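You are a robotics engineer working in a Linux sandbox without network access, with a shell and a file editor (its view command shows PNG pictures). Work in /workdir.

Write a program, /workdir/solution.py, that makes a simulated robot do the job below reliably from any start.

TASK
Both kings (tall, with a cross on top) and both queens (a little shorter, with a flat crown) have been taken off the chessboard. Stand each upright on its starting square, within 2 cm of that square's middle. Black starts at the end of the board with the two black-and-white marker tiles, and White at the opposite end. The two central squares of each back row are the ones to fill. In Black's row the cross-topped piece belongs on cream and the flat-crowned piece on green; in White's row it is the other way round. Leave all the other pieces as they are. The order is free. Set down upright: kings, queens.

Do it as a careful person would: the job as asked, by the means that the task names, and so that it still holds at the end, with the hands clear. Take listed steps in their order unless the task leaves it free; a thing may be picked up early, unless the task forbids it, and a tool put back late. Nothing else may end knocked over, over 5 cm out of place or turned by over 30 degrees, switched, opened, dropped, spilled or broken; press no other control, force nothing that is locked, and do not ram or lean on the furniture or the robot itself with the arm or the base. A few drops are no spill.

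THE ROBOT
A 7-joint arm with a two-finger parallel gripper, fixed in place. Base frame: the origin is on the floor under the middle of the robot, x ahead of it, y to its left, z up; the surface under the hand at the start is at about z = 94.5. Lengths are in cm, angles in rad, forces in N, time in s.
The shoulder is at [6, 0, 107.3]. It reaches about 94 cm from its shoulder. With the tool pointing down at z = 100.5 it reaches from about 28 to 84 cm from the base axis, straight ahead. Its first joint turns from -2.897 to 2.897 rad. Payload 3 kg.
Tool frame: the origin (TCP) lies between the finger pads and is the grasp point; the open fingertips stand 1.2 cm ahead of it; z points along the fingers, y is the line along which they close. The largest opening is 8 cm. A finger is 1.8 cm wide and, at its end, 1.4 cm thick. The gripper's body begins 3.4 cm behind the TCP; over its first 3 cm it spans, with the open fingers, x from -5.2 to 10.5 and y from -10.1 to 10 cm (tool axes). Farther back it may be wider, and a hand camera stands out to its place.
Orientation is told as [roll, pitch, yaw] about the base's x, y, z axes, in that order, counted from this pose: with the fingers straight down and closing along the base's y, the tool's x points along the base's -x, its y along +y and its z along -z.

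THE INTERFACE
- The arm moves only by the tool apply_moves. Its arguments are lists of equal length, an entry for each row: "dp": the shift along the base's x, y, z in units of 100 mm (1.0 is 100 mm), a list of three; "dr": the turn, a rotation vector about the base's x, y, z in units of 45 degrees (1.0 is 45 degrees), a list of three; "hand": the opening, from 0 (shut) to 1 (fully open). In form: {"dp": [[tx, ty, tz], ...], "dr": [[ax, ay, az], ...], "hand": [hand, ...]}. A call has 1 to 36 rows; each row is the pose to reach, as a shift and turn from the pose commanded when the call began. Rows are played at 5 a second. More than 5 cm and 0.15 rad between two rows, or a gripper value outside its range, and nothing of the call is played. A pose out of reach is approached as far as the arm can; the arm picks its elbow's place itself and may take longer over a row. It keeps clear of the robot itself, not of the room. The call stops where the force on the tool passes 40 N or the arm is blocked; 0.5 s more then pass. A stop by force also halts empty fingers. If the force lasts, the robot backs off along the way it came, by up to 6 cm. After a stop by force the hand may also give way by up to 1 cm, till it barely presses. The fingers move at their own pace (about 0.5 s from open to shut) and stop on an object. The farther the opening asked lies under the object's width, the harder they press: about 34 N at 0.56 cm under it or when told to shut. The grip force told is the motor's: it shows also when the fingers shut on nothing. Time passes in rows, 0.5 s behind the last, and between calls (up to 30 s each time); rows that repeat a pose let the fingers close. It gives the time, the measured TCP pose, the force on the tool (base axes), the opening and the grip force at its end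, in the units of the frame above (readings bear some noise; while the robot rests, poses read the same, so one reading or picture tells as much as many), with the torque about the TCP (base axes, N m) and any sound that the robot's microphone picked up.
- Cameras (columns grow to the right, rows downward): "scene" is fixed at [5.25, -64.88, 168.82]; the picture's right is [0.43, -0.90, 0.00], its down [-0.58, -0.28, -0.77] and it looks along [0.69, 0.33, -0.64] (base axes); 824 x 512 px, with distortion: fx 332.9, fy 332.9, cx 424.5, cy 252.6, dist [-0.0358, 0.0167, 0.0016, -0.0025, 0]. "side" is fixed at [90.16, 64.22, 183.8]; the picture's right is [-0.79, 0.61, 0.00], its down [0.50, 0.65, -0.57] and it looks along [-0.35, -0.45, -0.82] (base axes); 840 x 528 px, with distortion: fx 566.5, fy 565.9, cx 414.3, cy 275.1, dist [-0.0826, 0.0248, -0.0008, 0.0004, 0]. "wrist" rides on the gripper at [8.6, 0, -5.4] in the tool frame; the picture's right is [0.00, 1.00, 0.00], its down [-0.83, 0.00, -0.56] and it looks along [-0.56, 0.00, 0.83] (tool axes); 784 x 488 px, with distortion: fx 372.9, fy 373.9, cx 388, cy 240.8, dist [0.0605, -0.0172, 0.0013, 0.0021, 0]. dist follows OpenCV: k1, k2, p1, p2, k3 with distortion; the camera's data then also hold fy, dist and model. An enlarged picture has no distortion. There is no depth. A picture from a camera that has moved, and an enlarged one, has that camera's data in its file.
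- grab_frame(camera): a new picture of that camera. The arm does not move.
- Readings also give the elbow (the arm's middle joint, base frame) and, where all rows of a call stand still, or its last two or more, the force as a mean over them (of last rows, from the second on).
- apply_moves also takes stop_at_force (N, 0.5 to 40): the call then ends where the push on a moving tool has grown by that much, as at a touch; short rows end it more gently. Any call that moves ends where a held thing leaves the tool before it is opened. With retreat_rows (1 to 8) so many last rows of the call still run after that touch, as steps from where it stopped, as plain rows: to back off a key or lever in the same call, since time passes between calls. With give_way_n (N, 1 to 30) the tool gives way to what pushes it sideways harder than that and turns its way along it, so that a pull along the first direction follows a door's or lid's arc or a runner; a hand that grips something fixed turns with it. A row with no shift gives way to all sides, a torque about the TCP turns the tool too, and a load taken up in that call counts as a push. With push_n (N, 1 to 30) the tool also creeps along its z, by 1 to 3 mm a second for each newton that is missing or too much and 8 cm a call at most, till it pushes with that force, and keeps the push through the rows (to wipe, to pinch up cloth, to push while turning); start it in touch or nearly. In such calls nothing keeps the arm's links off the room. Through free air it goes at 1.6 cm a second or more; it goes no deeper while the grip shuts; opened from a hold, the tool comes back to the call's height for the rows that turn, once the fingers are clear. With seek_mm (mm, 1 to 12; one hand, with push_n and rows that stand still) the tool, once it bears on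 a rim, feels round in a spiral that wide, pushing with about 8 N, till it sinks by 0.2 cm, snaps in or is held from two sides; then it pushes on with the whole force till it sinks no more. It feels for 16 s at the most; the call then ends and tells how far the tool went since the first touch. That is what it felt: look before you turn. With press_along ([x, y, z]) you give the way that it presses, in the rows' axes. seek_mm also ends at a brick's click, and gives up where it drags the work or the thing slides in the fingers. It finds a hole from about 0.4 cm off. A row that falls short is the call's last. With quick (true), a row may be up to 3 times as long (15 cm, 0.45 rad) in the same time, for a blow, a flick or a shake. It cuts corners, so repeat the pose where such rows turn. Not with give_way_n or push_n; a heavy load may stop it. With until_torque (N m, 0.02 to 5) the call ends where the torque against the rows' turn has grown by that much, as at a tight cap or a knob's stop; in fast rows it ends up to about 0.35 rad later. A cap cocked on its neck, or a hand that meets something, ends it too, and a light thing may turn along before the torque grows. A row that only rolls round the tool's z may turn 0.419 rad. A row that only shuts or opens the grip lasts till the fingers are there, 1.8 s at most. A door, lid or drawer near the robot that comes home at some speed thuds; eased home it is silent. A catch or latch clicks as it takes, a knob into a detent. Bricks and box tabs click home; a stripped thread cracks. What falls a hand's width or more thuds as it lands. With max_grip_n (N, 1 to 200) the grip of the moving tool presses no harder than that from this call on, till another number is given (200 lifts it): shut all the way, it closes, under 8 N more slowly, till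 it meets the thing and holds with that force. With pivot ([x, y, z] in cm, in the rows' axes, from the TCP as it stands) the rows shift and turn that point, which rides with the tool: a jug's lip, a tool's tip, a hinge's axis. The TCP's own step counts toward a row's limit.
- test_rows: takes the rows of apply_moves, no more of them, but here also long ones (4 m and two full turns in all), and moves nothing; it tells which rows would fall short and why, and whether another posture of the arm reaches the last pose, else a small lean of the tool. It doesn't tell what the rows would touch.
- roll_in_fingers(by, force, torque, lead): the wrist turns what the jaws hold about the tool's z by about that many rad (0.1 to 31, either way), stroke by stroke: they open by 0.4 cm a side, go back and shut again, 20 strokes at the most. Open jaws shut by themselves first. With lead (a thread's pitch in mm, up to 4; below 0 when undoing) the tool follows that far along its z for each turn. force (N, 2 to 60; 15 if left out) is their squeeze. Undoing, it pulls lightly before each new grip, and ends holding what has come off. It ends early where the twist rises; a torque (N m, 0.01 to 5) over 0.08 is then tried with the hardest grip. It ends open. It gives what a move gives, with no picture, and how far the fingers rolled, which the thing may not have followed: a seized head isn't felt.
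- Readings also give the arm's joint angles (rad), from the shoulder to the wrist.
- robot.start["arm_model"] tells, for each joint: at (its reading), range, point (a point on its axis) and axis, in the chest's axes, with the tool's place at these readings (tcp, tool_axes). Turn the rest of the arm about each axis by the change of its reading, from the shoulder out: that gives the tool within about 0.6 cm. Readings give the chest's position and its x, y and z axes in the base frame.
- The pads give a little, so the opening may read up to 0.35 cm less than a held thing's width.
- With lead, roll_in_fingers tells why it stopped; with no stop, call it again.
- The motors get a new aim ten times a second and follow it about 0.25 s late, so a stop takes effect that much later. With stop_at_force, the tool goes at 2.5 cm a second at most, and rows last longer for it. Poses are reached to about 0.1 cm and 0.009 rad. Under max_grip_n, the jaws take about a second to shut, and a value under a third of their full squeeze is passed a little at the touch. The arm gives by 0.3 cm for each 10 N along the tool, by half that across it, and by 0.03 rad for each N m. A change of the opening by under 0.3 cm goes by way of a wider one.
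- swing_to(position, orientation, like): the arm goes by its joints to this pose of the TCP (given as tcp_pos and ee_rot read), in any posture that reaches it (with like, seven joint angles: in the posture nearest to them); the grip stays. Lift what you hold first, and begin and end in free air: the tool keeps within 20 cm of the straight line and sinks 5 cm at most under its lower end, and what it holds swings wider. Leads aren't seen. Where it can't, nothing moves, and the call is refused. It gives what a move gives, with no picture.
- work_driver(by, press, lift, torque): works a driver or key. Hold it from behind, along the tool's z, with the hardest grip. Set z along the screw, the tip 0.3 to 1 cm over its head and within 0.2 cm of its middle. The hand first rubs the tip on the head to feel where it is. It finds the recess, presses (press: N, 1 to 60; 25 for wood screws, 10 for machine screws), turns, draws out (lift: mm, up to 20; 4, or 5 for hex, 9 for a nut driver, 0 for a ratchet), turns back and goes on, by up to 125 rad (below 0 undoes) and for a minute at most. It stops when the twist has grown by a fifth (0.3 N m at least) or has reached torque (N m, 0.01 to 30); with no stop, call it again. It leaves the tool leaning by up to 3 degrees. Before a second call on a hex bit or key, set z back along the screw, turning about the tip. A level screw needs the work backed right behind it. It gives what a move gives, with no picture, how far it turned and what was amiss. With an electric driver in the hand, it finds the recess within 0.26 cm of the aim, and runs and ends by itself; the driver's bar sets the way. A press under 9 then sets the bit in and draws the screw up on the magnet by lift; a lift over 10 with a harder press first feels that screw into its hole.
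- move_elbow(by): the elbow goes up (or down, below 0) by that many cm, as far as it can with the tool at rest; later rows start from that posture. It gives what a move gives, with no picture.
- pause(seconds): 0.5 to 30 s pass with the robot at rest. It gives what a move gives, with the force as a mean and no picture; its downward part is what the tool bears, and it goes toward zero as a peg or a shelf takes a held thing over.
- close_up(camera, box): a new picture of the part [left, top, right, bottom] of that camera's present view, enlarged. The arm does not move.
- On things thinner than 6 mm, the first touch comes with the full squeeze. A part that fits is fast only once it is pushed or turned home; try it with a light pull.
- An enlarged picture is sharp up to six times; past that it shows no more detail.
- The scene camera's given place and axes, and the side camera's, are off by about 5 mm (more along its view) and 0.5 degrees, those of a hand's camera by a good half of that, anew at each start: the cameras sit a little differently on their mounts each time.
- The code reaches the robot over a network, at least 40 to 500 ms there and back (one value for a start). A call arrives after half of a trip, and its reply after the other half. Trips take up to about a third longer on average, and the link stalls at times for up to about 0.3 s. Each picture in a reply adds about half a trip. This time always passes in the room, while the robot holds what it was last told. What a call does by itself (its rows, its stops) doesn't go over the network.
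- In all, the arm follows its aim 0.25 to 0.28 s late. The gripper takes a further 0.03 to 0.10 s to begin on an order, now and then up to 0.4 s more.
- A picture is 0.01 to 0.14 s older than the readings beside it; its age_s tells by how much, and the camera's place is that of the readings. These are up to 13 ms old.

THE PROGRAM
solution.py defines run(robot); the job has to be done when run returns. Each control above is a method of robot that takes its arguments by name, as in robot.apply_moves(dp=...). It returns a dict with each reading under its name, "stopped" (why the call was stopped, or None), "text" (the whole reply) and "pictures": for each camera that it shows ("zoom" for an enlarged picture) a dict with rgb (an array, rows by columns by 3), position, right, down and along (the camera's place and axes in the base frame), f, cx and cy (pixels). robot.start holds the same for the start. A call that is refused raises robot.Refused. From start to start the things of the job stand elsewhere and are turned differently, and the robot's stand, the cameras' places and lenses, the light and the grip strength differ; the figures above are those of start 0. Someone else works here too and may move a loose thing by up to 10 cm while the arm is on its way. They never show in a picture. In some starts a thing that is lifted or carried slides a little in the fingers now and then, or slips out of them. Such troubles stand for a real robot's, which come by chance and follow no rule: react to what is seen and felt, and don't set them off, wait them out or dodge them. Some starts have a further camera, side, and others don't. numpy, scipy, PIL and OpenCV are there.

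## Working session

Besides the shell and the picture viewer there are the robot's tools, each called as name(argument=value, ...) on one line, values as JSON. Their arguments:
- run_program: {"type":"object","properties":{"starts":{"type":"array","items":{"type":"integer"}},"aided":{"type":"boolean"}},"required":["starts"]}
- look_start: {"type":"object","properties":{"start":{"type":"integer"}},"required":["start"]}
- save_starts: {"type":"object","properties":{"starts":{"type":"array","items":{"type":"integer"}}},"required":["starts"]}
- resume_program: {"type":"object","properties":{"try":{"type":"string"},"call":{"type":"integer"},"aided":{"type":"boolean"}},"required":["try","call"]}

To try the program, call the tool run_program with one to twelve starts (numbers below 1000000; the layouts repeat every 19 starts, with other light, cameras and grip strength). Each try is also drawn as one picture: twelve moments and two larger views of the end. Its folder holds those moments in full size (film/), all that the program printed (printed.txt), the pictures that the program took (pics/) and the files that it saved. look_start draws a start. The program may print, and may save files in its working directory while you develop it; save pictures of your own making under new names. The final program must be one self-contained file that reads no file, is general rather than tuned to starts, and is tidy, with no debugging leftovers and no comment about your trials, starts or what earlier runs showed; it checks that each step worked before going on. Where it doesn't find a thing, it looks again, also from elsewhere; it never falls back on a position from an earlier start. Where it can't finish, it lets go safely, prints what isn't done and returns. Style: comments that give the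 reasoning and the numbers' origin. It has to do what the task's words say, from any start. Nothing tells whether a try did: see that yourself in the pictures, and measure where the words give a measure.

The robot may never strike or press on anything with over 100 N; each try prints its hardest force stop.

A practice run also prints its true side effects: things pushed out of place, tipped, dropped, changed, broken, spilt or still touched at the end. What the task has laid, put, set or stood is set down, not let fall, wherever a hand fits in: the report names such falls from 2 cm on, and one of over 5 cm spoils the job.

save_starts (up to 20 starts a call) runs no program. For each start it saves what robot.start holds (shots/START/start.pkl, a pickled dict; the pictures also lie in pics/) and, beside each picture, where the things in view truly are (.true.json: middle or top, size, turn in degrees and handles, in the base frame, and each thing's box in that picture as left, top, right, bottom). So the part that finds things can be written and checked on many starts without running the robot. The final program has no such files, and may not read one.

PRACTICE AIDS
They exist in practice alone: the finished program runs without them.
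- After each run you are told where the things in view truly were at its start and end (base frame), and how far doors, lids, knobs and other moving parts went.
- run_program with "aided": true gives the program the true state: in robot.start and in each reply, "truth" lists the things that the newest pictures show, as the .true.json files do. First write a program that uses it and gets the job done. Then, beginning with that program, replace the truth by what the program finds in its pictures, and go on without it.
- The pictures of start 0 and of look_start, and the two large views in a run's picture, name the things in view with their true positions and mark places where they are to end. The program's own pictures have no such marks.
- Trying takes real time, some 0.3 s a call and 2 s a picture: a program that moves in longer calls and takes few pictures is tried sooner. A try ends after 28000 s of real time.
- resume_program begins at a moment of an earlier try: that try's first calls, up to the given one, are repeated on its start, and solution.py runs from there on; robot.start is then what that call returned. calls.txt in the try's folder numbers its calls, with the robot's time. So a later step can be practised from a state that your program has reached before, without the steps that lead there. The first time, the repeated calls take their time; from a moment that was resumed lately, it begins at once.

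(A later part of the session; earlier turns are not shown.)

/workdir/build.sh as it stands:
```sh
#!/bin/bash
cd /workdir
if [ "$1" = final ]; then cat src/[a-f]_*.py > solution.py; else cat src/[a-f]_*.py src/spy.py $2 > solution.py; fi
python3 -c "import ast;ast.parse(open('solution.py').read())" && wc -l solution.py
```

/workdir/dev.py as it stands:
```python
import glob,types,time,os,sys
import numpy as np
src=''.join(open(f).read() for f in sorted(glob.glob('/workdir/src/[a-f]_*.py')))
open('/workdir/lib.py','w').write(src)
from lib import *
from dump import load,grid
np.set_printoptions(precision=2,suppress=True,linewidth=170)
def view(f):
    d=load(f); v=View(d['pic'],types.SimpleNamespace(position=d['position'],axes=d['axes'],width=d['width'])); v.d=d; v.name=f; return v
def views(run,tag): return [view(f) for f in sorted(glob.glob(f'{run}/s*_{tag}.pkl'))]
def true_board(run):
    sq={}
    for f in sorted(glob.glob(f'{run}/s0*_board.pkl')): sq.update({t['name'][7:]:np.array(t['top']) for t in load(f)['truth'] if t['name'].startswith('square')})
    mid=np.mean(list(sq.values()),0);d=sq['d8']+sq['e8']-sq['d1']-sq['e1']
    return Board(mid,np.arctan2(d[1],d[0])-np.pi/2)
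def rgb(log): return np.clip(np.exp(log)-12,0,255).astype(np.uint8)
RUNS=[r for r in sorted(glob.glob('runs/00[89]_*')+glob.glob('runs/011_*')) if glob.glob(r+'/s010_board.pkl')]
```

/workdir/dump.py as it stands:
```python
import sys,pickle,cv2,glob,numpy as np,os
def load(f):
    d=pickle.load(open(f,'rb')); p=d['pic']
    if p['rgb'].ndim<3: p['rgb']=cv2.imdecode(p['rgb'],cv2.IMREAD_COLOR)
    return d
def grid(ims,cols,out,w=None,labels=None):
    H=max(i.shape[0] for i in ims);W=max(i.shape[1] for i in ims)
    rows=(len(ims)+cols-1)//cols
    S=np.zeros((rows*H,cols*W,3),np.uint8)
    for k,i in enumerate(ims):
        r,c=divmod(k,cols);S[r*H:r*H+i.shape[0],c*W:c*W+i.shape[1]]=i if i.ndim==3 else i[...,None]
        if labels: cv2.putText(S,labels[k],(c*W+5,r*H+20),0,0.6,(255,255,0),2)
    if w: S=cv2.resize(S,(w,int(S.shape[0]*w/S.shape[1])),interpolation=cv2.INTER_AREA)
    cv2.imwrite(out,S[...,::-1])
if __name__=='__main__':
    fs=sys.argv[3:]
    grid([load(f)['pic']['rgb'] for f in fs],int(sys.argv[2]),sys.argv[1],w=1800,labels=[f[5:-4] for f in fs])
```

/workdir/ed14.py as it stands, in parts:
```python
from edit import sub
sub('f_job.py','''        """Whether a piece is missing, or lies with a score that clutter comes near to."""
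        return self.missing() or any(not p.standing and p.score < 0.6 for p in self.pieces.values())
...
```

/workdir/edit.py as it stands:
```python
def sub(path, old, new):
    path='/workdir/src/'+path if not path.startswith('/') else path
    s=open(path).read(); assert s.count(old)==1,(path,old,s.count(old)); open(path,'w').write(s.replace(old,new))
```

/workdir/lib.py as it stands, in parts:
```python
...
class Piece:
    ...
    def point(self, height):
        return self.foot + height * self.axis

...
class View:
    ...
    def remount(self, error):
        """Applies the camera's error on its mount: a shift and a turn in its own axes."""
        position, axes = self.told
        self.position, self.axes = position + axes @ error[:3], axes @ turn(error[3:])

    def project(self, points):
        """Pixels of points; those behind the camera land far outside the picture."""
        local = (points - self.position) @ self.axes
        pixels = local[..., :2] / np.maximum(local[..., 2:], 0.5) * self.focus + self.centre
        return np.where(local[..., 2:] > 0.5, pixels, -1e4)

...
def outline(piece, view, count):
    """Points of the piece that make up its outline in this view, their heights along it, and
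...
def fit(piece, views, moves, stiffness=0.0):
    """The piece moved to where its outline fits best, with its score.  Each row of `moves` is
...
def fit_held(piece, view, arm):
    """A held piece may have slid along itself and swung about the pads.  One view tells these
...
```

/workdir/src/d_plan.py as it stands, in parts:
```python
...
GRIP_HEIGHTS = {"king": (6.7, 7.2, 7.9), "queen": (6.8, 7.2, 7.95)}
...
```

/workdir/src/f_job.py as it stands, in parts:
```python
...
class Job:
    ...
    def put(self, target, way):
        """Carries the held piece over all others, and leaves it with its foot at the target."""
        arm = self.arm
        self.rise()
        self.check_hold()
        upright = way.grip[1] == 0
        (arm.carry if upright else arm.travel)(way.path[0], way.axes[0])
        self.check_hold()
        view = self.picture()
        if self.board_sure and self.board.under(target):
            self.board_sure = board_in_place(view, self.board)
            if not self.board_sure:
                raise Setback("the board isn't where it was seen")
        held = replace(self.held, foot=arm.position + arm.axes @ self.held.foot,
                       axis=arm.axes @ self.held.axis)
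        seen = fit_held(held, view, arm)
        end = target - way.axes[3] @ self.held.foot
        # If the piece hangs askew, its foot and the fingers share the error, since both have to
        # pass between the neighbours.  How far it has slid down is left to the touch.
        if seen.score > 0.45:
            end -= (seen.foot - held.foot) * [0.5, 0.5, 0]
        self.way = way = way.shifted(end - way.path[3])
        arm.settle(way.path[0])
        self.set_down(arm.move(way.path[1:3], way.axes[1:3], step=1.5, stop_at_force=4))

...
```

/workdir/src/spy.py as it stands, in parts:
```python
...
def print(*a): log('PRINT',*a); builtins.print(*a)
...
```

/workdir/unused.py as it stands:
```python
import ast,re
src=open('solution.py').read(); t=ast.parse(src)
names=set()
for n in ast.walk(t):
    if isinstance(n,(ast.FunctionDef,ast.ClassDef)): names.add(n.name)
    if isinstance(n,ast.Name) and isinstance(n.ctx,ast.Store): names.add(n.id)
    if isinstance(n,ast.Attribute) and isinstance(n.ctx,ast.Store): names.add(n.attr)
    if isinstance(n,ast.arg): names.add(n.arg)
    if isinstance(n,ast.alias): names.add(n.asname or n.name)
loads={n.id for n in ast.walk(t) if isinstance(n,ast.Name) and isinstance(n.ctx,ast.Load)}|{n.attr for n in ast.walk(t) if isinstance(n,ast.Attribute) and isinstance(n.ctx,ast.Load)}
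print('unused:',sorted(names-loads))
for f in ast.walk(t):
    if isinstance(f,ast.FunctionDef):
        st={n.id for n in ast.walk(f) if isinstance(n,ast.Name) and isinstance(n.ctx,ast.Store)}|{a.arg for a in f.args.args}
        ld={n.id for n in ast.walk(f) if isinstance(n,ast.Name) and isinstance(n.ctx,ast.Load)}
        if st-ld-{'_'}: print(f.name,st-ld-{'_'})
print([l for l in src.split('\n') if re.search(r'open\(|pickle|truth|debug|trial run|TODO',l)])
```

```bash
cd /workdir && for n in 5 9 14; do echo "== $n"; grep -E "TOPPLED|PLAN|PRINT|LOST|  !|release|MOVED|taken" runs/043_start$n/log.txt | grep -v "MOVED.*tilt 9[0-9] tcp.*\] \[.*, 1[12][0-9]\.[0-9]*\]" | cut -c1-210; done
```

```text
== 5
   MOVED 4 apply_moves 9.7 chess queen [68.7, -54.3, 98.8] -> [63.4, -54.8, 95.9] tilt 93 tcp [71.64, -52.47, 103.16] [66.16, -55.88, 103.15]
TOPPLED 1 queen [68.7, -54.3, 94.5] [-0.8, -0.5, 0.0] [63.4, -54.5, 95.9] 94
   MOVED 10 apply_moves 23.8 chess king [57.1, -63.8, 99.3] -> [52.2, -66.8, 95.8] tilt 94 tcp [59.99, -61.76, 103.15] [54.65, -65.47, 103.05]
TOPPLED 0 king [57.1, -63.8, 94.5] [-0.8, -0.6, 0.0] [52.2, -66.8, 95.7] 95
PLAN white queen 37.5 -> [59.8, -30.9, 98.1] 62.0 [6.8, 0.0] [1.6, 1.5] 6.7s #81 t=200.2
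  taken w 1.46 [true queen d=[-0.1, 0.0, 0.0] tilt 0] #87 t=235.0
  release at [-0.0, 0.0, 0.0] w 1.42 F [0.0, -0.5, 1.2] [true queen d=[-0.1, 0.2, -0.0] tilt 0] dq [-0.27, 0.01, 0.3, 0.0, -0.08, 0.0, 0.05] q4 1.819
PLAN white king 41.3 -> [62.6, -33.6, 98.1] 65.8 [6.7, 0.0] [1.6, 1.5] 1.3s #103 t=269.4
  taken w 1.65 [true king d=[-0.1, 0.0, 0.1] tilt 0] #108 t=280.5
  release at [0.0, 0.0, 0.1] w 1.64 F [0.4, -0.7, 1.2] [true king d=[-0.0, 0.1, 0.7] tilt 1] dq [-0.21, 0.01, 0.25, -0.0, -0.1, 0.01, 0.06] q4 1.646
PLAN black queen 81.6 -> [37.7, -41.2, 94.5] 52.0 [6.7, 70.0] [0.9, 0.8] 6.3s #122 t=311.6
  taken w 1.47 [true queen d=[-0.1, -0.1, 0.2] tilt 93] #127 t=329.1
     ! 128 apply_moves 331.4 [59.35, -55.46, 104.83] w 0.0 ['stopped in row 9: the held thing left the tool; the commanded pose is now the measured one']
   MOVED 128 apply_moves 331.4 chess queen [63.3, -54.5, 95.9] -> [61.4, -55.4, 95.9] tilt 94 tcp [61.02, -55.01, 96.18] [59.35, -55.46, 104.83]
PRINT Setback: a move ended early (stopped in row 9: the held thing left the tool; the commanded pose is now the measured one).
  release at [-1.7, -0.4, 8.6] w 0.0 F [-1.1, 1.3, -0.4] [true queen d=[2.0, 0.1, -6.4] tilt 94] dq [-0.05, -0.11, 0.04, -0.04, -0.06, 0.14, 0.06] q4 1.264
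  confirm s41 x3 LOST black queen [59.4, -55.5, 94.5]  s=0.76 [true queen d=[2.0, 0.1, -2.9] tilt 94]
PLAN black queen 79.9 -> [45.6, -39.6, 94.5] 56.0 [6.7, 70.0] [0.7, 0.8] 5.8s #148 t=376.9
  taken w 1.4 [true queen d=[0.0, -0.0, 0.1] tilt 94] #153 t=405.4
     ! 154 apply_moves 407.7 [57.58, -57.1, 104.57] w 0.0 ['stopped in row 9: the held thing left the tool; the commanded pose is now the measured one']
   MOVED 154 apply_moves 407.7 chess queen [61.4, -55.4, 95.8] -> [60.4, -55.8, 95.9] tilt 94 tcp [59.22, -56.4, 96.28] [57.58, -57.1, 104.57]
PRINT Setback: a move ended early (stopped in row 9: the held thing left the tool; the commanded pose is now the measured one).
  release at [-1.6, -0.7, 8.3] w 0.0 F [0.0, 0.1, 1.1] [true queen d=[2.8, 1.3, -6.2] tilt 94] dq [-0.06, -0.08, 0.04, -0.07, -0.06, 0.14, 0.06] q4 1.126
  confirm s51 x3 LOST black queen [57.6, -57.1, 94.5]  s=0.73 [true queen d=[2.8, 1.3, -2.9] tilt 94]
PLAN black queen 79.4 -> [39.5, -34.4, 94.5] 48.0 [6.7, 80.0] [0.8, 0.7] 5.5s #174 t=453.3
   MOVED 179 apply_moves 479.2 chess queen [60.4, -55.8, 95.9] -> [60.6, -56.8, 95.8] tilt 94 tcp [58.22, -56.77, 96.23] [58.21, -56.78, 96.23]
  taken w 1.41 [true queen d=[-0.0, -0.0, 0.1] tilt 94] #179 t=479.2
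   MOVED 181 swing_to 485.9 chess queen [58.5, -56.8, 116.3] -> [44.3, -48.4, 118.5] tilt 71 tcp [56.15, -56.85, 116.71] [43.15, -46.63, 119.59]
  release at [-0.0, 0.0, -0.1] w 1.37 F [0.0, 0.0, 0.1] [true queen d=[1.0, 0.0, 0.3] tilt 2] dq [-0.01, 0.0, 0.01, -0.0, -0.0, 0.0, -0.0] q4 2.653
PLAN black queen 48.0 -> [78.6, -11.4, 98.1] 73.5 [6.8, 0.0] [1.6, 1.4] 1.0s #194 t=513.1
  taken w 1.38 [true queen d=[-0.1, 0.0, 0.0] tilt 0] #199 t=523.7
  release at [0.0, 0.0, -0.0] w 1.38 F [-1.1, -0.1, 0.5] [true queen d=[0.1, -0.0, 0.1] tilt 0] dq [-0.18, 0.02, 0.28, -0.01, -0.18, 0.01, 0.08] q4 1.192
PLAN black king 81.9 -> [47.4, -58.9, 94.5] 72.0 [5.2, 75.0] [0.3, 0.3] 5.8s #210 t=553.7
   MOVED 215 apply_moves 569.8 chess king [52.2, -66.8, 95.7] -> [53.2, -67.1, 95.7] tilt 95 tcp [51.86, -67.02, 96.29] [51.85, -67.02, 96.29]
  taken w 1.65 [true king d=[1.0, 0.0, 0.0] tilt 95] #215 t=569.8
   MOVED 217 swing_to 576.1 chess king [50.6, -66.3, 114.6] -> [41.5, -68.4, 119.6] tilt 44 tcp [49.28, -66.24, 115.2] [40.98, -67.86, 120.83]
   MOVED 218 swing_to 578.8 chess king [41.5, -68.4, 119.6] -> [45.3, -53.1, 111.8] tilt 21 tcp [40.98, -67.86, 120.83] [44.84, -51.59, 115.33]
   MOVED 219 grab_frame 578.8 chess king [45.3, -53.1, 111.8] -> [45.4, -54.3, 101.9] tilt 46 tcp [44.84, -51.59, 115.33] [44.84, -51.59, 115.33]
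     ! 220 apply_moves 580.0 [44.79, -51.54, 115.32] w 0.02 ['stopped in row 1: the held thing left the tool; the commanded pose is now the measured one']
PRINT Setback: a move ended early (stopped in row 1: the held thing left the tool; the commanded pose is now the measured one).
  release at [-2.4, 6.8, 15.7] w 0.02 F [-0.1, 1.7, 0.5] [true king d=[4.8, -19.1, -17.1] tilt 95] dq [0.01, -0.41, -0.01, 0.17, 0.31, -0.18, -0.34] q4 2.11
  confirm s70 x3 LOST black king [44.8, -51.5, 94.5]  s=0.73 [true king d=[4.8, -19.1, -3.6] tilt 95]
PLAN black king 78.4 -> [40.4, -63.4, 96.1] 72.1 [5.2, 115.0] [1.0, 1.0] 2.5s #237 t=625.0
  taken w 1.65 [true king d=[-0.0, 0.0, 0.0] tilt 95] #242 t=647.0
     ! 243 apply_moves 649.3 [49.36, -69.51, 104.83] w 0.02 ['stopped in row 9: the held thing left the tool; the commanded pose is now the measured one']
   MOVED 243 apply_moves 649.3 chess king [49.6, -70.6, 95.7] -> [48.3, -70.6, 95.7] tilt 95 tcp [49.72, -70.96, 96.18] [49.36, -69.51, 104.83]
PRINT Setback: a move ended early (stopped in row 9: the held thing left the tool; the commanded pose is now the measured one).
  release at [-0.4, 1.5, 8.6] w 0.02 F [-0.9, 0.5, 0.9] [true king d=[-1.1, -1.1, -6.6] tilt 95] dq [0.0, -0.14, 0.01, 0.02, 0.0, 0.12, -0.01] q4 1.114
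  confirm s79 x3 LOST black king [49.4, -69.5, 94.5]  s=0.68 [true king d=[-1.1, -1.1, -3.6] tilt 95]
PLAN black king 77.7 -> [39.4, -63.9, 96.1] 72.1 [5.2, 115.0] [0.7, 1.0] 2.3s #261 t=689.7
  taken w 1.64 [true king d=[-0.0, 0.1, 0.0] tilt 95] #266 t=713.0
   MOVED 268 swing_to 719.3 chess king [47.5, -67.8, 114.7] -> [44.1, -64.1, 120.5] tilt 117 tcp [47.65, -68.21, 115.28] [43.54, -64.31, 120.84]
   MOVED 269 swing_to 722.2 chess king [44.1, -64.1, 120.5] -> [42.2, -62.6, 120.4] tilt 118 tcp [43.54, -64.31, 120.84] [41.79, -62.13, 120.71]
   MOVED 272 apply_moves 733.2 chess king [41.2, -62.9, 114.7] -> [43.5, -61.5, 96.5] tilt 93 tcp [41.5, -62.65, 115.31] [43.86, -61.27, 97.08]
   MOVED 273 apply_moves 736.2 chess king [43.5, -61.5, 96.5] -> [43.5, -61.5, 95.7] tilt 95 tcp [43.86, -61.27, 97.08] [43.83, -61.22, 96.21]
  release at [-0.0, 0.0, -0.1] w 1.65 F [0.3, 0.5, -0.2] [true king d=[-0.3, -0.3, 2.0] tilt 95] dq [0.01, 0.0, -0.02, -0.0, 0.01, 0.01, -0.01] q4 1.401
PLAN black king 72.7 -> [44.4, -56.1, 94.5] 68.0 [6.7, 70.0] [0.8, 0.9] 4.6s #277 t=744.1
  taken w 1.68 [true king d=[-0.2, -0.1, 0.0] tilt 95] #282 t=760.1
     ! 283 apply_moves 763.4 [47.45, -58.9, 111.05] w 0.06 ['stopped in row 14: the held thing left the tool; the commanded pose is now the measured one']
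PRINT Setback: a move ended early (stopped in row 14: the held thing left the tool; the commanded pose is now the measured one).
  release at [2.1, 1.6, 14.8] w 0.06 F [-0.2, 0.4, 0.0] [true king d=[5.8, -1.0, -12.8] tilt 95] dq [0.08, -0.08, -0.04, -0.25, 0.06, 0.31, -0.11] q4 1.15
  confirm s91 x3 LOST black king [47.4, -58.9, 94.5]  s=0.86 [true king d=[5.8, -1.0, -3.6] tilt 95]
PLAN black king 75.8 -> [56.0, -57.6, 96.1] 76.3 [5.2, 80.0] [0.8, 1.3] 4.4s #301 t=805.9
   MOVED 306 apply_moves 836.2 chess king [53.2, -59.9, 95.7] -> [53.0, -60.6, 95.7] tilt 95 tcp [53.62, -59.6, 96.18] [53.64, -59.61, 96.2]
  taken w 1.71 [true king d=[-0.4, -0.7, 0.0] tilt 95] #306 t=836.2
     ! 307 apply_moves 839.7 [54.7, -58.13, 112.84] w 0.02 ['stopped in row 15: the held thing left the tool; the commanded pose is now the measured one']
PRINT Setback: a move ended early (stopped in row 15: the held thing left the tool; the commanded pose is now the measured one).
  release at [1.1, 1.5, 16.6] w 0.02 F [-1.4, -0.3, -1.5] [true king d=[-1.3, 12.6, -14.6] tilt 95] dq [0.06, -0.05, -0.05, -0.34, 0.06, 0.38, -0.08] q4 0.894
  confirm s100 x3 LOST black king [54.7, -58.1, 94.5]  s=0.87 [true king d=[-1.3, 12.6, -3.6] tilt 95]
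PLAN black king 70.5 -> [46.3, -49.7, 94.5] 64.0 [6.7, 75.0] [1.1, 0.7] 5.8s #325 t=883.7
  taken w 1.7 [true king d=[0.0, -0.0, 0.0] tilt 95] #330 t=914.0
   MOVED 332 swing_to 919.4 chess king [51.6, -43.5, 116.3] -> [45.6, -41.9, 117.2] tilt 75 tcp [50.25, -42.15, 116.8] [45.0, -40.29, 118.29]
   MOVED 333 swing_to 920.9 chess king [45.6, -41.9, 117.2] -> [43.4, -42.7, 117.4] tilt 39 tcp [45.0, -40.29, 118.29] [42.98, -41.81, 119.23]
  release at [0.0, -0.1, 0.1] w 1.64 F [-0.4, -0.1, -0.6] [true king d=[0.7, -0.0, 0.6] tilt 1] dq [-0.01, -0.0, 0.01, -0.0, -0.0, -0.01, 0.0] q4 2.143
PLAN black king 64.2 -> [81.4, -14.1, 98.1] 76.7 [6.7, 0.0] [1.6, 0.2] 1.2s #345 t=944.1
  taken w 1.68 [true king d=[-0.1, -0.0, 0.1] tilt 0] #350 t=954.9
  release at [0.0, -0.0, 0.1] w 1.68 F [-0.4, -0.1, 1.0] [true king d=[0.0, -0.1, 0.7] tilt 0] dq [-0.17, 0.03, 0.33, -0.01, -0.25, 0.02, 0.09] q4 0.887
PLAN none #359 t=982.4
== 9
   MOVED 4 apply_moves 8.9 chess queen [59.2, -2.8, 98.8] -> [64.6, -3.0, 95.9] tilt 94 tcp [55.74, -3.39, 103.0] [62.12, -2.31, 103.01]
TOPPLED 3 queen [59.2, -2.8, 94.5] [1.0, 0.1, 0.0] [64.5, -3.0, 95.9] 94
   MOVED 10 apply_moves 22.8 chess king [55.7, 2.8, 99.3] -> [50.7, -0.1, 95.8] tilt 94 tcp [58.28, 5.0, 103.08] [53.37, 0.88, 103.04]
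TOPPLED 2 king [55.7, 2.8, 94.5] [-0.8, -0.6, 0.0] [50.7, -0.1, 95.7] 95
PLAN black queen 46.9 -> [48.9, 42.4, 98.1] 60.4 [6.8, 0.0] [1.6, 1.5] 7.8s #68 t=168.6
  taken w 1.42 [true queen d=[0.0, -0.0, -0.0] tilt 1] #73 t=202.7
  release at [0.1, -0.0, -0.1] w 1.42 F [0.0, 0.1, 0.0] [true queen d=[0.1, -0.1, 0.0] tilt 0] dq [-0.41, 0.02, 0.44, -0.0, -0.1, 0.0, 0.07] q4 1.887
PLAN white queen 54.4 -> [69.0, -11.2, 94.5] 64.0 [5.2, 70.0] [0.8, 0.8] 6.4s #90 t=240.5
  taken w 0.98 [true queen d=[-0.2, -0.0, 0.1] tilt 93] #96 t=262.6
   MOVED 98 swing_to 269.0 chess queen [67.9, -3.2, 114.8] -> [71.5, -21.3, 123.3] tilt 28 tcp [68.99, -3.28, 115.26] [71.82, -20.78, 124.31]
  release at [0.1, 0.0, 0.2] w 0.99 F [0.2, -0.7, 0.0] [true queen d=[0.5, -0.2, 1.5] tilt 1] dq [0.02, -0.0, -0.02, -0.0, 0.01, -0.01, -0.01] q4 2.194
PLAN white queen 64.2 -> [49.4, 15.4, 98.1] 46.0 [6.8, 0.0] [1.6, 1.5] 2.0s #113 t=298.1
  taken w 1.45 [true queen d=[-0.0, 0.0, -0.0] tilt 0] #118 t=310.0
  release at [0.0, 0.0, -0.0] w 1.44 F [0.0, 0.1, -0.4] [true queen d=[0.0, -0.0, -0.0] tilt 0] dq [-0.25, -0.01, 0.24, 0.0, 0.07, -0.0, -0.05] q4 2.393
PLAN white king 48.9 -> [56.6, -11.8, 94.5] 52.0 [6.7, 70.0] [0.9, 0.8] 6.9s #133 t=342.2
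  taken w 1.71 [true king d=[0.3, 0.2, -0.1] tilt 95] #138 t=360.2
     ! 139 apply_moves 364.1 [46.04, -2.89, 115.8] w 0.0 ['stopped in row 16: the held thing left the tool; the commanded pose is now the measured one']
PRINT Setback: a move ended early (stopped in row 16: the held thing left the tool; the commanded pose is now the measured one).
  release at [-2.8, -1.7, 19.5] w 0.0 F [-0.5, 0.6, 0.1] [true king d=[-0.6, -0.4, -17.6] tilt 95] dq [-0.13, -0.43, -0.03, -0.19, -0.4, 0.59, 0.34] q4 2.599
  confirm s42 x3 LOST white king [46.0, -2.9, 94.5]  s=0.70 [true king d=[-0.6, -0.4, -3.7] tilt 95]
PLAN white king 43.5 -> [48.5, -11.3, 94.5] 44.0 [6.7, 80.0] [1.3, 0.7] 5.5s #163 t=414.9
  taken w 1.73 [true king d=[0.2, 0.1, -0.1] tilt 95] #168 t=445.0
   MOVED 170 swing_to 450.5 chess king [43.6, -4.3, 116.2] -> [40.6, -4.6, 116.0] tilt 86 tcp [41.73, -5.43, 116.87] [38.53, -4.38, 116.81]
   MOVED 171 swing_to 452.1 chess king [40.6, -4.6, 116.0] -> [40.6, -5.7, 117.4] tilt 51 tcp [38.53, -4.38, 116.81] [39.21, -5.17, 119.08]
     ! 175 apply_moves 463.0 [47.81, -11.68, 102.0] w 0.0 ['stopped in row 12: the held thing left the tool; the commanded pose is now the measured one']
   MOVED 175 apply_moves 463.0 chess king [41.9, -15.5, 114.8] -> [52.4, -9.9, 95.7] tilt 95 tcp [41.24, -16.0, 116.85] [47.81, -11.68, 102.0]
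PRINT Setback: the white king slipped out.
  release at [-0.1, 0.0, 0.8] w 0.0 F [-0.4, -0.3, 0.1] [true king d=[4.6, 1.8, -3.8] tilt 95] dq [-0.06, -0.03, 0.06, 0.01, -0.0, 0.01, 0.03] q4 2.775
  confirm s54 x3 LOST white king [47.8, -11.7, 94.5]  s=0.70 [true king d=[4.6, 1.8, -3.7] tilt 95]
PLAN white king 43.8 -> [47.9, -13.4, 94.5] 44.0 [6.7, 80.0] [0.8, 0.7] 5.4s #198 t=513.0
  taken w 2.03 [true king d=[-0.2, -0.7, -0.1] tilt 95] #204 t=541.6
   MOVED 206 swing_to 548.1 chess king [54.3, -9.8, 116.3] -> [43.0, -4.5, 123.5] tilt 113 tcp [56.32, -9.1, 116.85] [43.46, -6.68, 123.29]
   MOVED 207 swing_to 550.8 chess king [43.0, -4.5, 123.5] -> [43.3, -6.0, 123.9] tilt 102 tcp [43.46, -6.68, 123.29] [41.1, -6.51, 123.74]
  release at [0.0, -0.0, 0.5] w 2.03 F [-0.6, -0.4, -0.1] [true king d=[0.9, -0.2, 0.4] tilt 16] dq [-0.06, -0.02, 0.06, 0.0, 0.0, 0.0, 0.02] q4 2.77
  confirm s66 x3 LOST white king [47.9, -13.4, 94.5]  s=0.91 [true king d=[1.0, -1.8, -0.1] tilt 0]
PLAN white king 45.6 -> [53.3, 15.5, 98.1] 49.8 [6.7, 0.0] [1.6, 1.5] 1.5s #234 t=606.1
  taken w 1.64 [true king d=[-0.0, -0.0, 0.0] tilt 0] #239 t=617.3
  release at [-0.0, -0.0, 0.4] w 1.68 F [0.0, -0.8, 0.4] [true king d=[0.1, 0.0, 0.3] tilt 0] dq [-0.41, -0.02, 0.4, -0.01, 0.06, 0.01, -0.05] q4 2.269
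PLAN black king 85.6 HOP [77.6, -7.9, 94.5] 72.0 [6.7, 25.0] [1.3, 1.3] 1.4s #251 t=644.8
  taken w 1.67 [true king d=[-0.0, 0.0, 0.0] tilt 0] #258 t=660.1
  release at [-0.1, 0.0, 0.0] w 1.67 F [0.1, 0.3, 0.6] [true king d=[-0.0, 0.0, 0.6] tilt 0] dq [0.01, -0.0, -0.0, 0.0, -0.01, 0.0, 0.0] q4 1.812
PLAN black king 71.9 -> [52.8, 42.5, 98.1] 63.3 [6.7, 0.0] [1.6, 0.3] 0.8s #266 t=680.1
  taken w 1.67 [true king d=[0.1, 0.1, 0.0] tilt 0] #271 t=690.8
  release at [0.0, 0.0, 0.0] w 1.67 F [0.0, 0.2, -0.3] [true king d=[0.1, 0.1, 0.6] tilt 1] dq [-0.24, 0.01, 0.27, -0.01, -0.08, 0.01, 0.06] q4 1.759
PLAN none #280 t=715.5
== 14
   MOVED 5 apply_moves 12.5 chess queen [91.3, 2.1, 98.8] -> [89.5, 6.6, 96.2] tilt 89 tcp [92.57, -1.22, 103.18] [90.12, 4.91, 103.11]
TOPPLED 1 queen [91.3, 2.1, 94.5] [-0.4, 0.9, 0.0] [89.4, 6.6, 95.9] 94
   MOVED 11 apply_moves 26.0 chess king [82.4, -1.1, 99.3] -> [81.9, 4.7, 95.8] tilt 94 tcp [81.26, -4.46, 103.08] [83.25, 1.82, 103.13]
TOPPLED 0 king [82.4, -1.1, 94.5] [0.3, 1.0, 0.0] [81.6, 4.6, 95.7] 95
PLAN white queen 36.3 -> [51.6, 15.4, 98.0] 48.2 [6.8, 0.0] [1.6, 1.5] 8.6s #76 t=192.0
  taken w 1.39 [true queen d=[-0.2, -0.1, 0.1] tilt 0] #82 t=229.6
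  release at [0.0, 0.0, -0.0] w 1.38 F [0.2, -0.8, 0.2] [true queen d=[-0.2, -0.3, 0.2] tilt 6] dq [-0.49, -0.02, 0.48, -0.0, 0.11, 0.01, -0.08] q4 2.323
PLAN white king 63.3 -> [55.5, 15.5, 98.0] 51.9 [6.7, 0.0] [1.6, 1.5] 1.6s #99 t=264.3
  taken w 1.65 [true king d=[-0.1, -0.1, 0.1] tilt 1] #104 t=275.5
  release at [-0.0, -0.0, -0.0] w 1.65 F [0.1, 0.3, 0.2] [true king d=[-0.1, -0.0, 0.8] tilt 1] dq [-0.27, -0.0, 0.27, 0.0, 0.02, -0.0, -0.02] q4 2.206
PLAN black king 75.4 -> [77.9, -4.1, 94.4] 72.0 [6.7, 80.0] [0.7, 0.7] 6.7s #118 t=305.2
  taken w 2.04 [true king d=[-0.6, -0.4, 0.1] tilt 95] #123 t=323.2
   MOVED 125 swing_to 329.0 chess king [81.1, 6.3, 116.2] -> [76.9, 4.1, 113.0] tilt 42 tcp [81.0, 8.41, 116.71] [77.24, 4.9, 114.91]
     ! 126 swing_to 331.9 [72.29, -9.66, 116.72] w 0.11 ['heard: thud', 'stopped: the held thing left the tool; the commanded pose is now the measured one']
PRINT Setback: a swing ended early (the held thing left the tool; the commanded pose is now the measured one).
  release at None w 0.11 F [0.1, 0.2, 0.2] [true king d=[7.4, 4.0, -18.5] tilt 95] dq None q4 1.953
  confirm s40 x3 LOST black king [72.3, -9.7, 94.4]  s=0.86 [true king d=[7.4, 4.0, -3.6] tilt 95]
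PLAN black king 69.6 -> [69.5, -5.1, 96.0] 63.7 [5.2, 95.0] [1.0, 1.5] 3.4s #147 t=378.2
  taken w 1.6 [true king d=[-0.3, -0.3, 0.1] tilt 95] #152 t=406.9
     ! 153 apply_moves 409.0 [80.04, -5.55, 103.37] w 0.03 ['stopped in row 8: the held thing left the tool; the commanded pose is now the measured one']
PRINT Setback: a move ended early (stopped in row 8: the held thing left the tool; the commanded pose is now the measured one).
  release at [-0.0, 0.1, 7.2] w 0.03 F [0.4, -0.7, 0.5] [true king d=[-0.5, -0.2, -5.2] tilt 95] dq [-0.03, -0.05, 0.05, -0.1, -0.04, 0.15, 0.02] q4 1.192
  confirm s50 x3 LOST black king [80.0, -5.6, 94.4]  s=0.72 [true king d=[-0.5, -0.2, -3.6] tilt 95]
PLAN black king 69.0 -> [69.5, -5.1, 96.0] 63.7 [5.2, 95.0] [1.1, 1.5] 3.0s #174 t=453.6
  taken w 1.14 [true king d=[-0.0, -0.0, 0.1] tilt 95] #179 t=480.7
   MOVED 183 apply_moves 493.9 chess king [74.3, -5.4, 114.7] -> [74.3, -5.5, 96.4] tilt 95 tcp [74.64, -5.45, 115.24] [74.69, -5.49, 96.94]
   MOVED 184 apply_moves 497.2 chess king [74.3, -5.5, 96.4] -> [74.3, -5.4, 95.7] tilt 95 tcp [74.69, -5.49, 96.94] [74.61, -5.46, 96.2]
  release at [-0.1, 0.0, -0.0] w 1.14 F [-0.3, 0.4, 1.3] [true king d=[-0.3, 0.1, 2.0] tilt 95] dq [-0.03, -0.0, 0.03, 0.0, -0.02, 0.0, 0.01] q4 1.606
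PLAN black king 63.7 -> [53.9, -3.8, 94.4] 48.0 [5.2, 85.0] [0.9, -0.6] 4.4s #190 t=509.1
  taken w 1.09 [true king d=[-0.0, -0.0, 0.1] tilt 95] #195 t=527.5
   MOVED 197 swing_to 534.3 chess king [75.6, -5.6, 114.8] -> [67.9, -5.0, 117.0] tilt 118 tcp [76.01, -5.64, 115.34] [67.93, -5.56, 117.4]
   MOVED 198 swing_to 537.0 chess king [67.9, -5.0, 117.0] -> [58.9, -5.8, 118.6] tilt 87 tcp [67.93, -5.56, 117.4] [58.44, -6.24, 118.96]
  release at [-0.0, 0.2, 0.2] w 1.09 F [-0.2, 0.2, 0.8] [true king d=[0.4, 0.5, 2.1] tilt 1] dq [-0.03, -0.01, 0.04, 0.0, 0.01, -0.01, 0.0] q4 2.655
PLAN black king 47.9 -> [55.1, 42.5, 98.0] 64.9 [6.7, 0.0] [1.6, 0.3] 1.1s #211 t=563.1
  taken w 1.65 [true king d=[-0.0, -0.1, 0.1] tilt 1] #216 t=573.8
  release at [-0.1, 0.1, 0.4] w 1.64 F [0.4, 0.3, 0.8] [true king d=[-0.0, -0.0, 0.4] tilt 0] dq [-0.31, 0.02, 0.36, -0.01, -0.13, 0.02, 0.09] q4 1.681
PLAN black queen 85.1 -> [50.0, -0.5, 94.4] 44.0 [5.2, 75.0] [0.2, 0.2] 6.3s #227 t=599.2
PRINT Setback: the hand didn't get to the black queen (stopped in row 7: the force on the tool changed by as much as was asked; the commanded pose now lies on the row's line, as far along as the tool got).
  release at [-0.0, -0.0, 1.1] w 4.99 F [-1.3, -1.7, 0.3] [true queen d=[0.1, -1.0, 1.1] tilt 94] dq [0.03, -0.01, -0.05, -0.01, 0.05, 0.02, -0.02] q4 0.972
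PLAN black queen 84.9 -> [50.0, -0.5, 94.4] 44.0 [6.7, 75.0] [0.1, 0.7] 5.3s #235 t=619.0
   MOVED 240 apply_moves 634.9 chess queen [89.4, 6.5, 95.8] -> [91.8, 7.1, 95.9] tilt 93 tcp [88.75, 8.87, 96.18] [88.75, 8.85, 96.17]
  taken w 2.11 [true queen d=[0.9, -0.8, 0.2] tilt 93] #240 t=634.9
   MOVED 242 swing_to 640.5 chess queen [89.4, 8.3, 116.4] -> [76.9, -3.1, 117.7] tilt 63 tcp [86.3, 10.11, 116.71] [74.96, -0.93, 119.77]
   MOVED 243 swing_to 642.5 chess queen [76.9, -3.1, 117.7] -> [59.6, -6.7, 117.7] tilt 30 tcp [74.96, -0.93, 119.77] [59.03, -5.48, 120.95]
     ! 244 swing_to 644.6 [44.74, -6.19, 116.73] w 0.0 ['heard: thud', 'stopped: the held thing left the tool; the commanded pose is now the measured one']
PRINT Setback: a swing ended early (the held thing left the tool; the commanded pose is now the measured one).
  release at None w 0.0 F [0.5, -0.1, -0.5] [true queen d=[5.9, -4.8, -18.3] tilt 94] dq None q4 2.733
  confirm s74 x3 LOST black queen [44.7, -6.2, 94.4]  s=0.72 [true queen d=[5.9, -4.8, -2.8] tilt 94]
PLAN black queen 45.9 -> [64.2, -14.4, 94.4] 60.0 [6.7, 70.0] [0.9, 0.9] 5.4s #263 t=689.1
  taken w 1.41 [true queen d=[0.0, -0.1, 0.1] tilt 93] #268 t=714.8
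   MOVED 270 swing_to 720.2 chess queen [50.0, -14.3, 116.5] -> [46.4, -15.6, 115.0] tilt 59 tcp [49.54, -16.5, 116.79] [46.36, -17.33, 116.5]
   MOVED 271 swing_to 721.8 chess queen [46.4, -15.6, 115.0] -> [50.9, -16.9, 116.0] tilt 24 tcp [46.36, -17.33, 116.5] [50.94, -17.49, 118.26]
  release at [-0.0, -0.0, 0.0] w 1.41 F [0.3, -0.2, 1.9] [true queen d=[0.3, -0.4, 0.2] tilt 1] dq [0.05, 0.0, -0.06, 0.0, 0.0, -0.01, -0.0] q4 2.271
PLAN black queen 60.1 -> [51.2, 42.5, 98.0] 62.0 [6.8, 0.0] [1.6, 1.3] 1.0s #282 t=743.6
  taken w 1.4 [true queen d=[-0.1, -0.1, 0.1] tilt 1] #287 t=754.3
  release at [0.0, 0.1, 0.0] w 1.4 F [-0.4, 1.2, 0.5] [true queen d=[0.2, -0.0, 0.1] tilt 1] dq [-0.47, 0.04, 0.51, -0.01, -0.15, 0.01, 0.1] q4 1.815
PLAN none #298 t=783.0
```

```bash
cd /workdir && cat > t34.py <<'EOF'
from dev import *
rows=[]
for f in sorted(glob.glob('runs/04[13]_*/s*_hover.pkl')+glob.glob('runs/039_*/s*_hover.pkl')+glob.glob('runs/03[2-5]_*/s*_hover.pkl')):
    d=load(f); R=[t for t in d['truth'] if t['name'] in('chess king','chess queen')]
    if not R: continue
    t=min(R,key=lambda t:np.linalg.norm(np.array(t['centre'])-d['position']))
    if t['tilt']<45 and d['axes'][2,2]<-0.97: print(f[5:],t['name'][6:],'tilt',t['tilt'],(np.array(t['centre'])-d['position'])@d['axes'],d['width'])
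EOF
python3 t34.py; grep -E "confirm" runs/043_start14/log.txt | grep "white queen" | cut -c1-200
```

```text
032_start310/s024_hover.pkl queen tilt 0 [0.1  0.01 2.5 ] 1.4
032_start310/s043_hover.pkl queen tilt 0 [0.15 0.03 2.6 ] 1.46
032_start310/s048_hover.pkl king tilt 6 [-0.44  0.16  1.77] 1.64
032_start310/s052_hover.pkl king tilt 1 [ 0.01 -0.01  1.81] 1.65
039_start0/s024_hover.pkl queen tilt 0 [ 0.1  -0.03  2.53] 1.47
039_start0/s030_hover.pkl king tilt 0 [ 0.13 -0.01  1.78] 1.67
039_start0/s035_hover.pkl king tilt 0 [ 0.12 -0.02  1.9 ] 1.68
039_start0/s041_hover.pkl queen tilt 0 [ 0.17 -0.02  2.56] 1.44
039_start11/s024_hover.pkl queen tilt 0 [ 0.12 -0.02  2.44] 1.36
039_start11/s038_hover.pkl queen tilt 7 [-0.   -0.31  2.22] 1.4
039_start11/s044_hover.pkl king tilt 0 [-0.05  0.04  1.76] 1.66
039_start15/s024_hover.pkl king tilt 0 [ 0.08 -0.    1.77] 1.65
039_start15/s030_hover.pkl queen tilt 0 [0.06 0.01 2.45] 1.4
039_start15/s039_hover.pkl queen tilt 1 [0.03 0.04 2.44] 1.39
039_start15/s043_hover.pkl king tilt 0 [0.06 0.06 1.84] 1.65
039_start4/s024_hover.pkl queen tilt 0 [0.06 0.03 2.42] 1.42
039_start4/s030_hover.pkl king tilt 5 [ 0.02 -0.18  1.87] 1.63
039_start4/s038_hover.pkl king tilt 0 [ 0.05 -0.    1.79] 1.65
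039_start4/s044_hover.pkl queen tilt 6 [ 0.06 -0.29  2.24] 1.37
041_start1905/s214_hover.pkl queen tilt 0 [ 0.08 -0.01  2.46] 1.4
043_start14/s028_hover.pkl queen tilt 7 [ 0.13 -0.3   2.26] 1.38
043_start14/s035_hover.pkl king tilt 1 [ 0.13 -0.04  1.75] 1.65
043_start14/s068_hover.pkl king tilt 0 [ 0.05 -0.04  2.15] 1.64
043_start14/s086_hover.pkl queen tilt 1 [ 0.09 -0.    2.36] 1.4
043_start2/s034_hover.pkl queen tilt 0 [ 0.21 -0.03  2.48] 1.41
043_start2/s040_hover.pkl king tilt 1 [ 0.08 -0.06  1.68] 1.65
043_start2/s049_hover.pkl king tilt 1 [0.16 0.02 1.73] 1.66
043_start2/s056_hover.pkl queen tilt 0 [ 0.18 -0.06  2.43] 1.45
043_start5/s030_hover.pkl queen tilt 0 [ 0.1  -0.01  2.51] 1.43
043_start5/s036_hover.pkl king tilt 1 [ 0.11 -0.    1.89] 1.64
043_start5/s065_hover.pkl queen tilt 0 [ 0.04 -0.    2.42] 1.38
043_start5/s112_hover.pkl king tilt 0 [0.12 0.04 1.91] 1.68
043_start9/s026_hover.pkl queen tilt 0 [0.07 0.03 2.53] 1.42
043_start9/s037_hover.pkl queen tilt 0 [-0.    0.05  2.49] 1.44
043_start9/s075_hover.pkl king tilt 0 [-0.11 -0.05  2.23] 1.68
043_start9/s081_hover.pkl king tilt 1 [-0.07 -0.02  1.95] 1.67
  confirm s29 x2 white queen [51.6, 14.8, 98.0]  s=0.45 [true queen d=[-0.1, 0.1, 0.2] tilt 4]
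  confirm s88 x2 white queen [51.6, 14.8, 98.0]  s=0.46 [true queen d=[-0.1, 0.1, 0.2] tilt 4]
```

```bash
cd /workdir && cat > t35.py <<'EOF'
from dev import *
tiles=[]
for f in sorted(glob.glob('runs/04[13]_*/s*_hover.pkl')+glob.glob('runs/039_*/s*_hover.pkl')+glob.glob('runs/03[2-5]_*/s*_hover.pkl')):
    d=load(f); R=[t for t in d['truth'] if t['name'] in('chess king','chess queen')]
    if not R: continue
    t=min(R,key=lambda t:np.linalg.norm(np.array(t['centre'])-d['position']))
    if not(t['tilt']<45 and d['axes'][2,2]<-0.99): continue
    v=view(f); v.remount(d['mount']); kind=t['name'][6:]; h=GRIP_HEIGHTS[kind][0]
    arm=types.SimpleNamespace(position=d['position'],axes=d['axes'])
    held=Piece('',kind,d['position']+d['axes']@[0.1,0,h],-d['axes'][:,2])
    seen=fit_held(held,v,arm)
    free=fit(held,[v],np.array([np.r_[1.0*held.axis,0,0,0]]+[np.r_[-h*w,w]*0.15 for w in d['axes'].T[:2]]))
    c=(np.array(t['centre'])-d['position'])@d['axes']
    print(f[5:-10],kind,'tilt',t['tilt'],c,'| seen',(seen.foot-held.foot)@d['axes'],round(seen.score,2),'| free',(free.foot-held.foot)@d['axes'],round(free.score,2))
    if t['tilt']>4:
        im=rgb(v.log).copy()
        for p,col in((held,(0,255,255)),(seen,(255,0,255))):
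            for u in v.project(outline(p,v,80)[0]): cv2.circle(im,tuple(np.int32(u)),1,col,-1)
        c=v.project(held.point(4)).astype(int); im=im[max(c[1]-120,0):c[1]+120,max(c[0]-100,0):c[0]+100]; tiles.append(cv2.resize(im,(330,400)))
cv2.imwrite('tmp.png',np.hstack(tiles)[...,::-1])
EOF
python3 t35.py
```

```text
032_start310/s024 queen tilt 0 [0.1  0.01 2.5 ] | seen [ 0.09 -0.   -0.12] 0.34 | free [ 0.14 -0.   -0.12] 0.35
032_start310/s043 queen tilt 0 [0.15 0.03 2.6 ] | seen [-0.09  0.01  0.33] 0.35 | free [-0.47 -0.1   0.94] 0.42
032_start310/s048 king tilt 6 [-0.44  0.16  1.77] | seen [-0.56  0.63 -0.18] 0.4 | free [-0.76  0.67  0.13] 0.39
032_start310/s052 king tilt 1 [ 0.01 -0.01  1.81] | seen [-0.08 -0.02 -0.16] 0.21 | free [-0.35 -0.11  0.22] 0.2
039_start0/s024 queen tilt 0 [ 0.1  -0.03  2.53] | seen [ 0.06 -0.01 -0.08] 0.5 | free [ 0.09 -0.   -0.13] 0.48
039_start0/s030 king tilt 0 [ 0.13 -0.01  1.78] | seen [ 0.03  0.   -0.08] 0.34 | free [ 0.05 -0.02 -0.11] 0.33
039_start0/s035 king tilt 0 [ 0.12 -0.02  1.9 ] | seen [-0.25  0.02  0.45] 0.53 | free [-0.44  0.    0.75] 0.53
039_start0/s041 queen tilt 0 [ 0.17 -0.02  2.56] | seen [-0.32 -0.02  0.69] 0.5 | free [-0.56  0.01  1.04] 0.55
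039_start11/s024 queen tilt 0 [ 0.12 -0.02  2.44] | seen [ 0.02 -0.1   0.04] 0.42 | free [-0.01 -0.07  0.03] 0.43
039_start11/s038 queen tilt 7 [-0.   -0.31  2.22] | seen [-0.34 -0.75  0.06] 0.53 | free [-0.37 -0.73  0.12] 0.52
039_start11/s044 king tilt 0 [-0.05  0.04  1.76] | seen [-0.22 -0.1  -0.08] 0.37 | free [-0.26 -0.07 -0.03] 0.38
039_start15/s024 king tilt 0 [ 0.08 -0.    1.77] | seen [-0.   -0.11 -0.04] 0.39 | free [-0.36 -0.07  0.3 ] 0.46
039_start15/s030 queen tilt 0 [0.06 0.01 2.45] | seen [-0.03  0.07 -0.18] 0.5 | free [-0.57  0.06  0.82] 0.49
039_start15/s039 queen tilt 1 [0.03 0.04 2.44] | seen [-0.02  0.21 -0.02] 0.46 | free [ 0.29  0.15 -0.39] 0.46
039_start15/s043 king tilt 0 [0.06 0.06 1.84] | seen [ 0.01  0.1  -0.04] 0.36 | free [ 0.04  0.11 -0.04] 0.36
039_start4/s024 queen tilt 0 [0.06 0.03 2.42] | seen [-0.01 -0.02 -0.  ] 0.37 | free [ 0.09 -0.03 -0.22] 0.36
039_start4/s030 king tilt 5 [ 0.02 -0.18  1.87] | seen [-0.13 -0.54 -0.04] 0.36 | free [-0.12 -0.55 -0.04] 0.35
039_start4/s038 king tilt 0 [ 0.05 -0.    1.79] | seen [-0.17 -0.09  0.35] 0.42 | free [-0.58 -0.12  0.79] 0.4
039_start4/s044 queen tilt 6 [ 0.06 -0.29  2.24] | seen [-0.14 -0.73 -0.12] 0.43 | free [-0.23 -0.76 -0.01] 0.44
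041_start1905/s214 queen tilt 0 [ 0.08 -0.01  2.46] | seen [-0.29  0.1   0.16] 0.42 | free [-0.73  0.02  0.78] 0.47
043_start14/s028 queen tilt 7 [ 0.13 -0.3   2.26] | seen [ 0.23 -0.64 -0.44] 0.39 | free [ 0.27 -0.66 -0.49] 0.4
043_start14/s035 king tilt 1 [ 0.13 -0.04  1.75] | seen [ 0.01 -0.06 -0.1 ] 0.34 | free [ 0.02 -0.06 -0.11] 0.34
043_start14/s068 king tilt 0 [ 0.05 -0.04  2.15] | seen [-0.02  0.03  0.26] 0.54 | free [-0.04  0.    0.32] 0.55
043_start14/s086 queen tilt 1 [ 0.09 -0.    2.36] | seen [-0.17 -0.06  0.23] 0.44 | free [-0.52 -0.07  0.77] 0.49
043_start2/s034 queen tilt 0 [ 0.21 -0.03  2.48] | seen [ 0.13  0.05 -0.06] 0.43 | free [-0.43 -0.12  0.89] 0.39
043_start2/s040 king tilt 1 [ 0.08 -0.06  1.68] | seen [-0.08 -0.04 -0.24] 0.3 | free [-0.01 -0.01 -0.33] 0.3
043_start2/s049 king tilt 1 [0.16 0.02 1.73] | seen [-0.   -0.14 -0.14] 0.49 | free [ 0.02 -0.14 -0.17] 0.49
043_start2/s056 queen tilt 0 [ 0.18 -0.06  2.43] | seen [-0.18 -0.15  0.32] 0.55 | free [-0.5  -0.13  0.88] 0.55
043_start5/s030 queen tilt 0 [ 0.1  -0.01  2.51] | seen [ 0.07 -0.01 -0.08] 0.38 | free [ 0.36 -0.04 -0.44] 0.37
043_start5/s036 king tilt 1 [ 0.11 -0.    1.89] | seen [-0.04 -0.06 -0.  ] 0.39 | free [ 0.   -0.06 -0.11] 0.41
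043_start5/s065 queen tilt 0 [ 0.04 -0.    2.42] | seen [-0.16  0.07  0.24] 0.52 | free [-0.63 -0.01  1.01] 0.54
043_start5/s112 king tilt 0 [0.12 0.04 1.91] | seen [ 0.01 -0.07  0.12] 0.49 | free [-0.17 -0.07  0.27] 0.56
043_start9/s026 queen tilt 0 [0.07 0.03 2.53] | seen [-0.12 -0.14  0.26] 0.45 | free [-0.28 -0.08  0.6 ] 0.49
043_start9/s037 queen tilt 0 [-0.    0.05  2.49] | seen [-0.05  0.08 -0.06] 0.38 | free [-0.05  0.05 -0.03] 0.38
043_start9/s075 king tilt 0 [-0.11 -0.05  2.23] | seen [-0.08 -0.06  0.14] 0.38 | free [-0.11 -0.04  0.12] 0.4
043_start9/s081 king tilt 1 [-0.07 -0.02  1.95] | seen [-0.02 -0.04  0.12] 0.46 | free [-0.2  -0.04  0.4 ] 0.47
```

View /workdir/tmp.png

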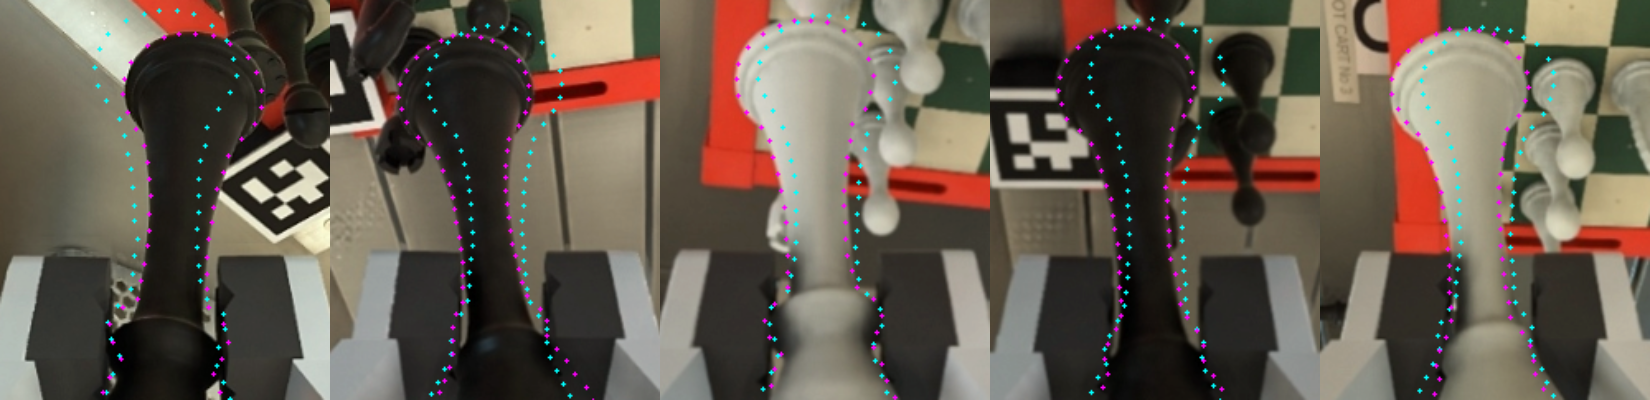

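```bash
cd /workdir && cat > ed16.py <<'EOF'
from edit import sub
sub('f_job.py','''        # If the piece hangs askew, its foot and the fingers share the error, since both have to
        # pass between the neighbours.  How far it has slid down is left to the touch.
        if seen.score > 0.45:
''','''        # If the piece hangs askew (by up to 0.8 at its foot), the foot and the fingers share the
        # error, since both have to pass between the neighbours.  How far it has slid down is left
        # to the touch.  Half hidden by the fingers, it scores only 0.3 to 0.55.
        if seen.score > 0.3:
''')
EOF
python3 ed16.py; ./build.sh dev; python3 unused.py
```

```text
1583 solution.py
unused: ['_', '__getattr__', '__init__', 'run']
['import pickle, time, builtins', "_log=open('log.txt','w')", "    def __init__(s,robot): s.r=robot; s.start=robot.start; s.Refused=robot.Refused; s.truth=robot.start.get('truth',[]); s.last=robot.start; s.n=0; s.prev=None; s.pic=None", "    def royals(s): return [t for t in s.truth if t['name'] in('chess king','chess queen')]", "            if 'truth' in r: s.truth=r['truth']", "        pickle.dump(dict(pic=p,truth=s.robot.truth,position=a.position,axes=a.axes,width=a.width,joints=a.joints,mount=s.mount,board=s.board and vars(s.board)),open(f's{s.shots:03d}_{s.tag}.pkl','wb')); s.shots+=1"]
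```

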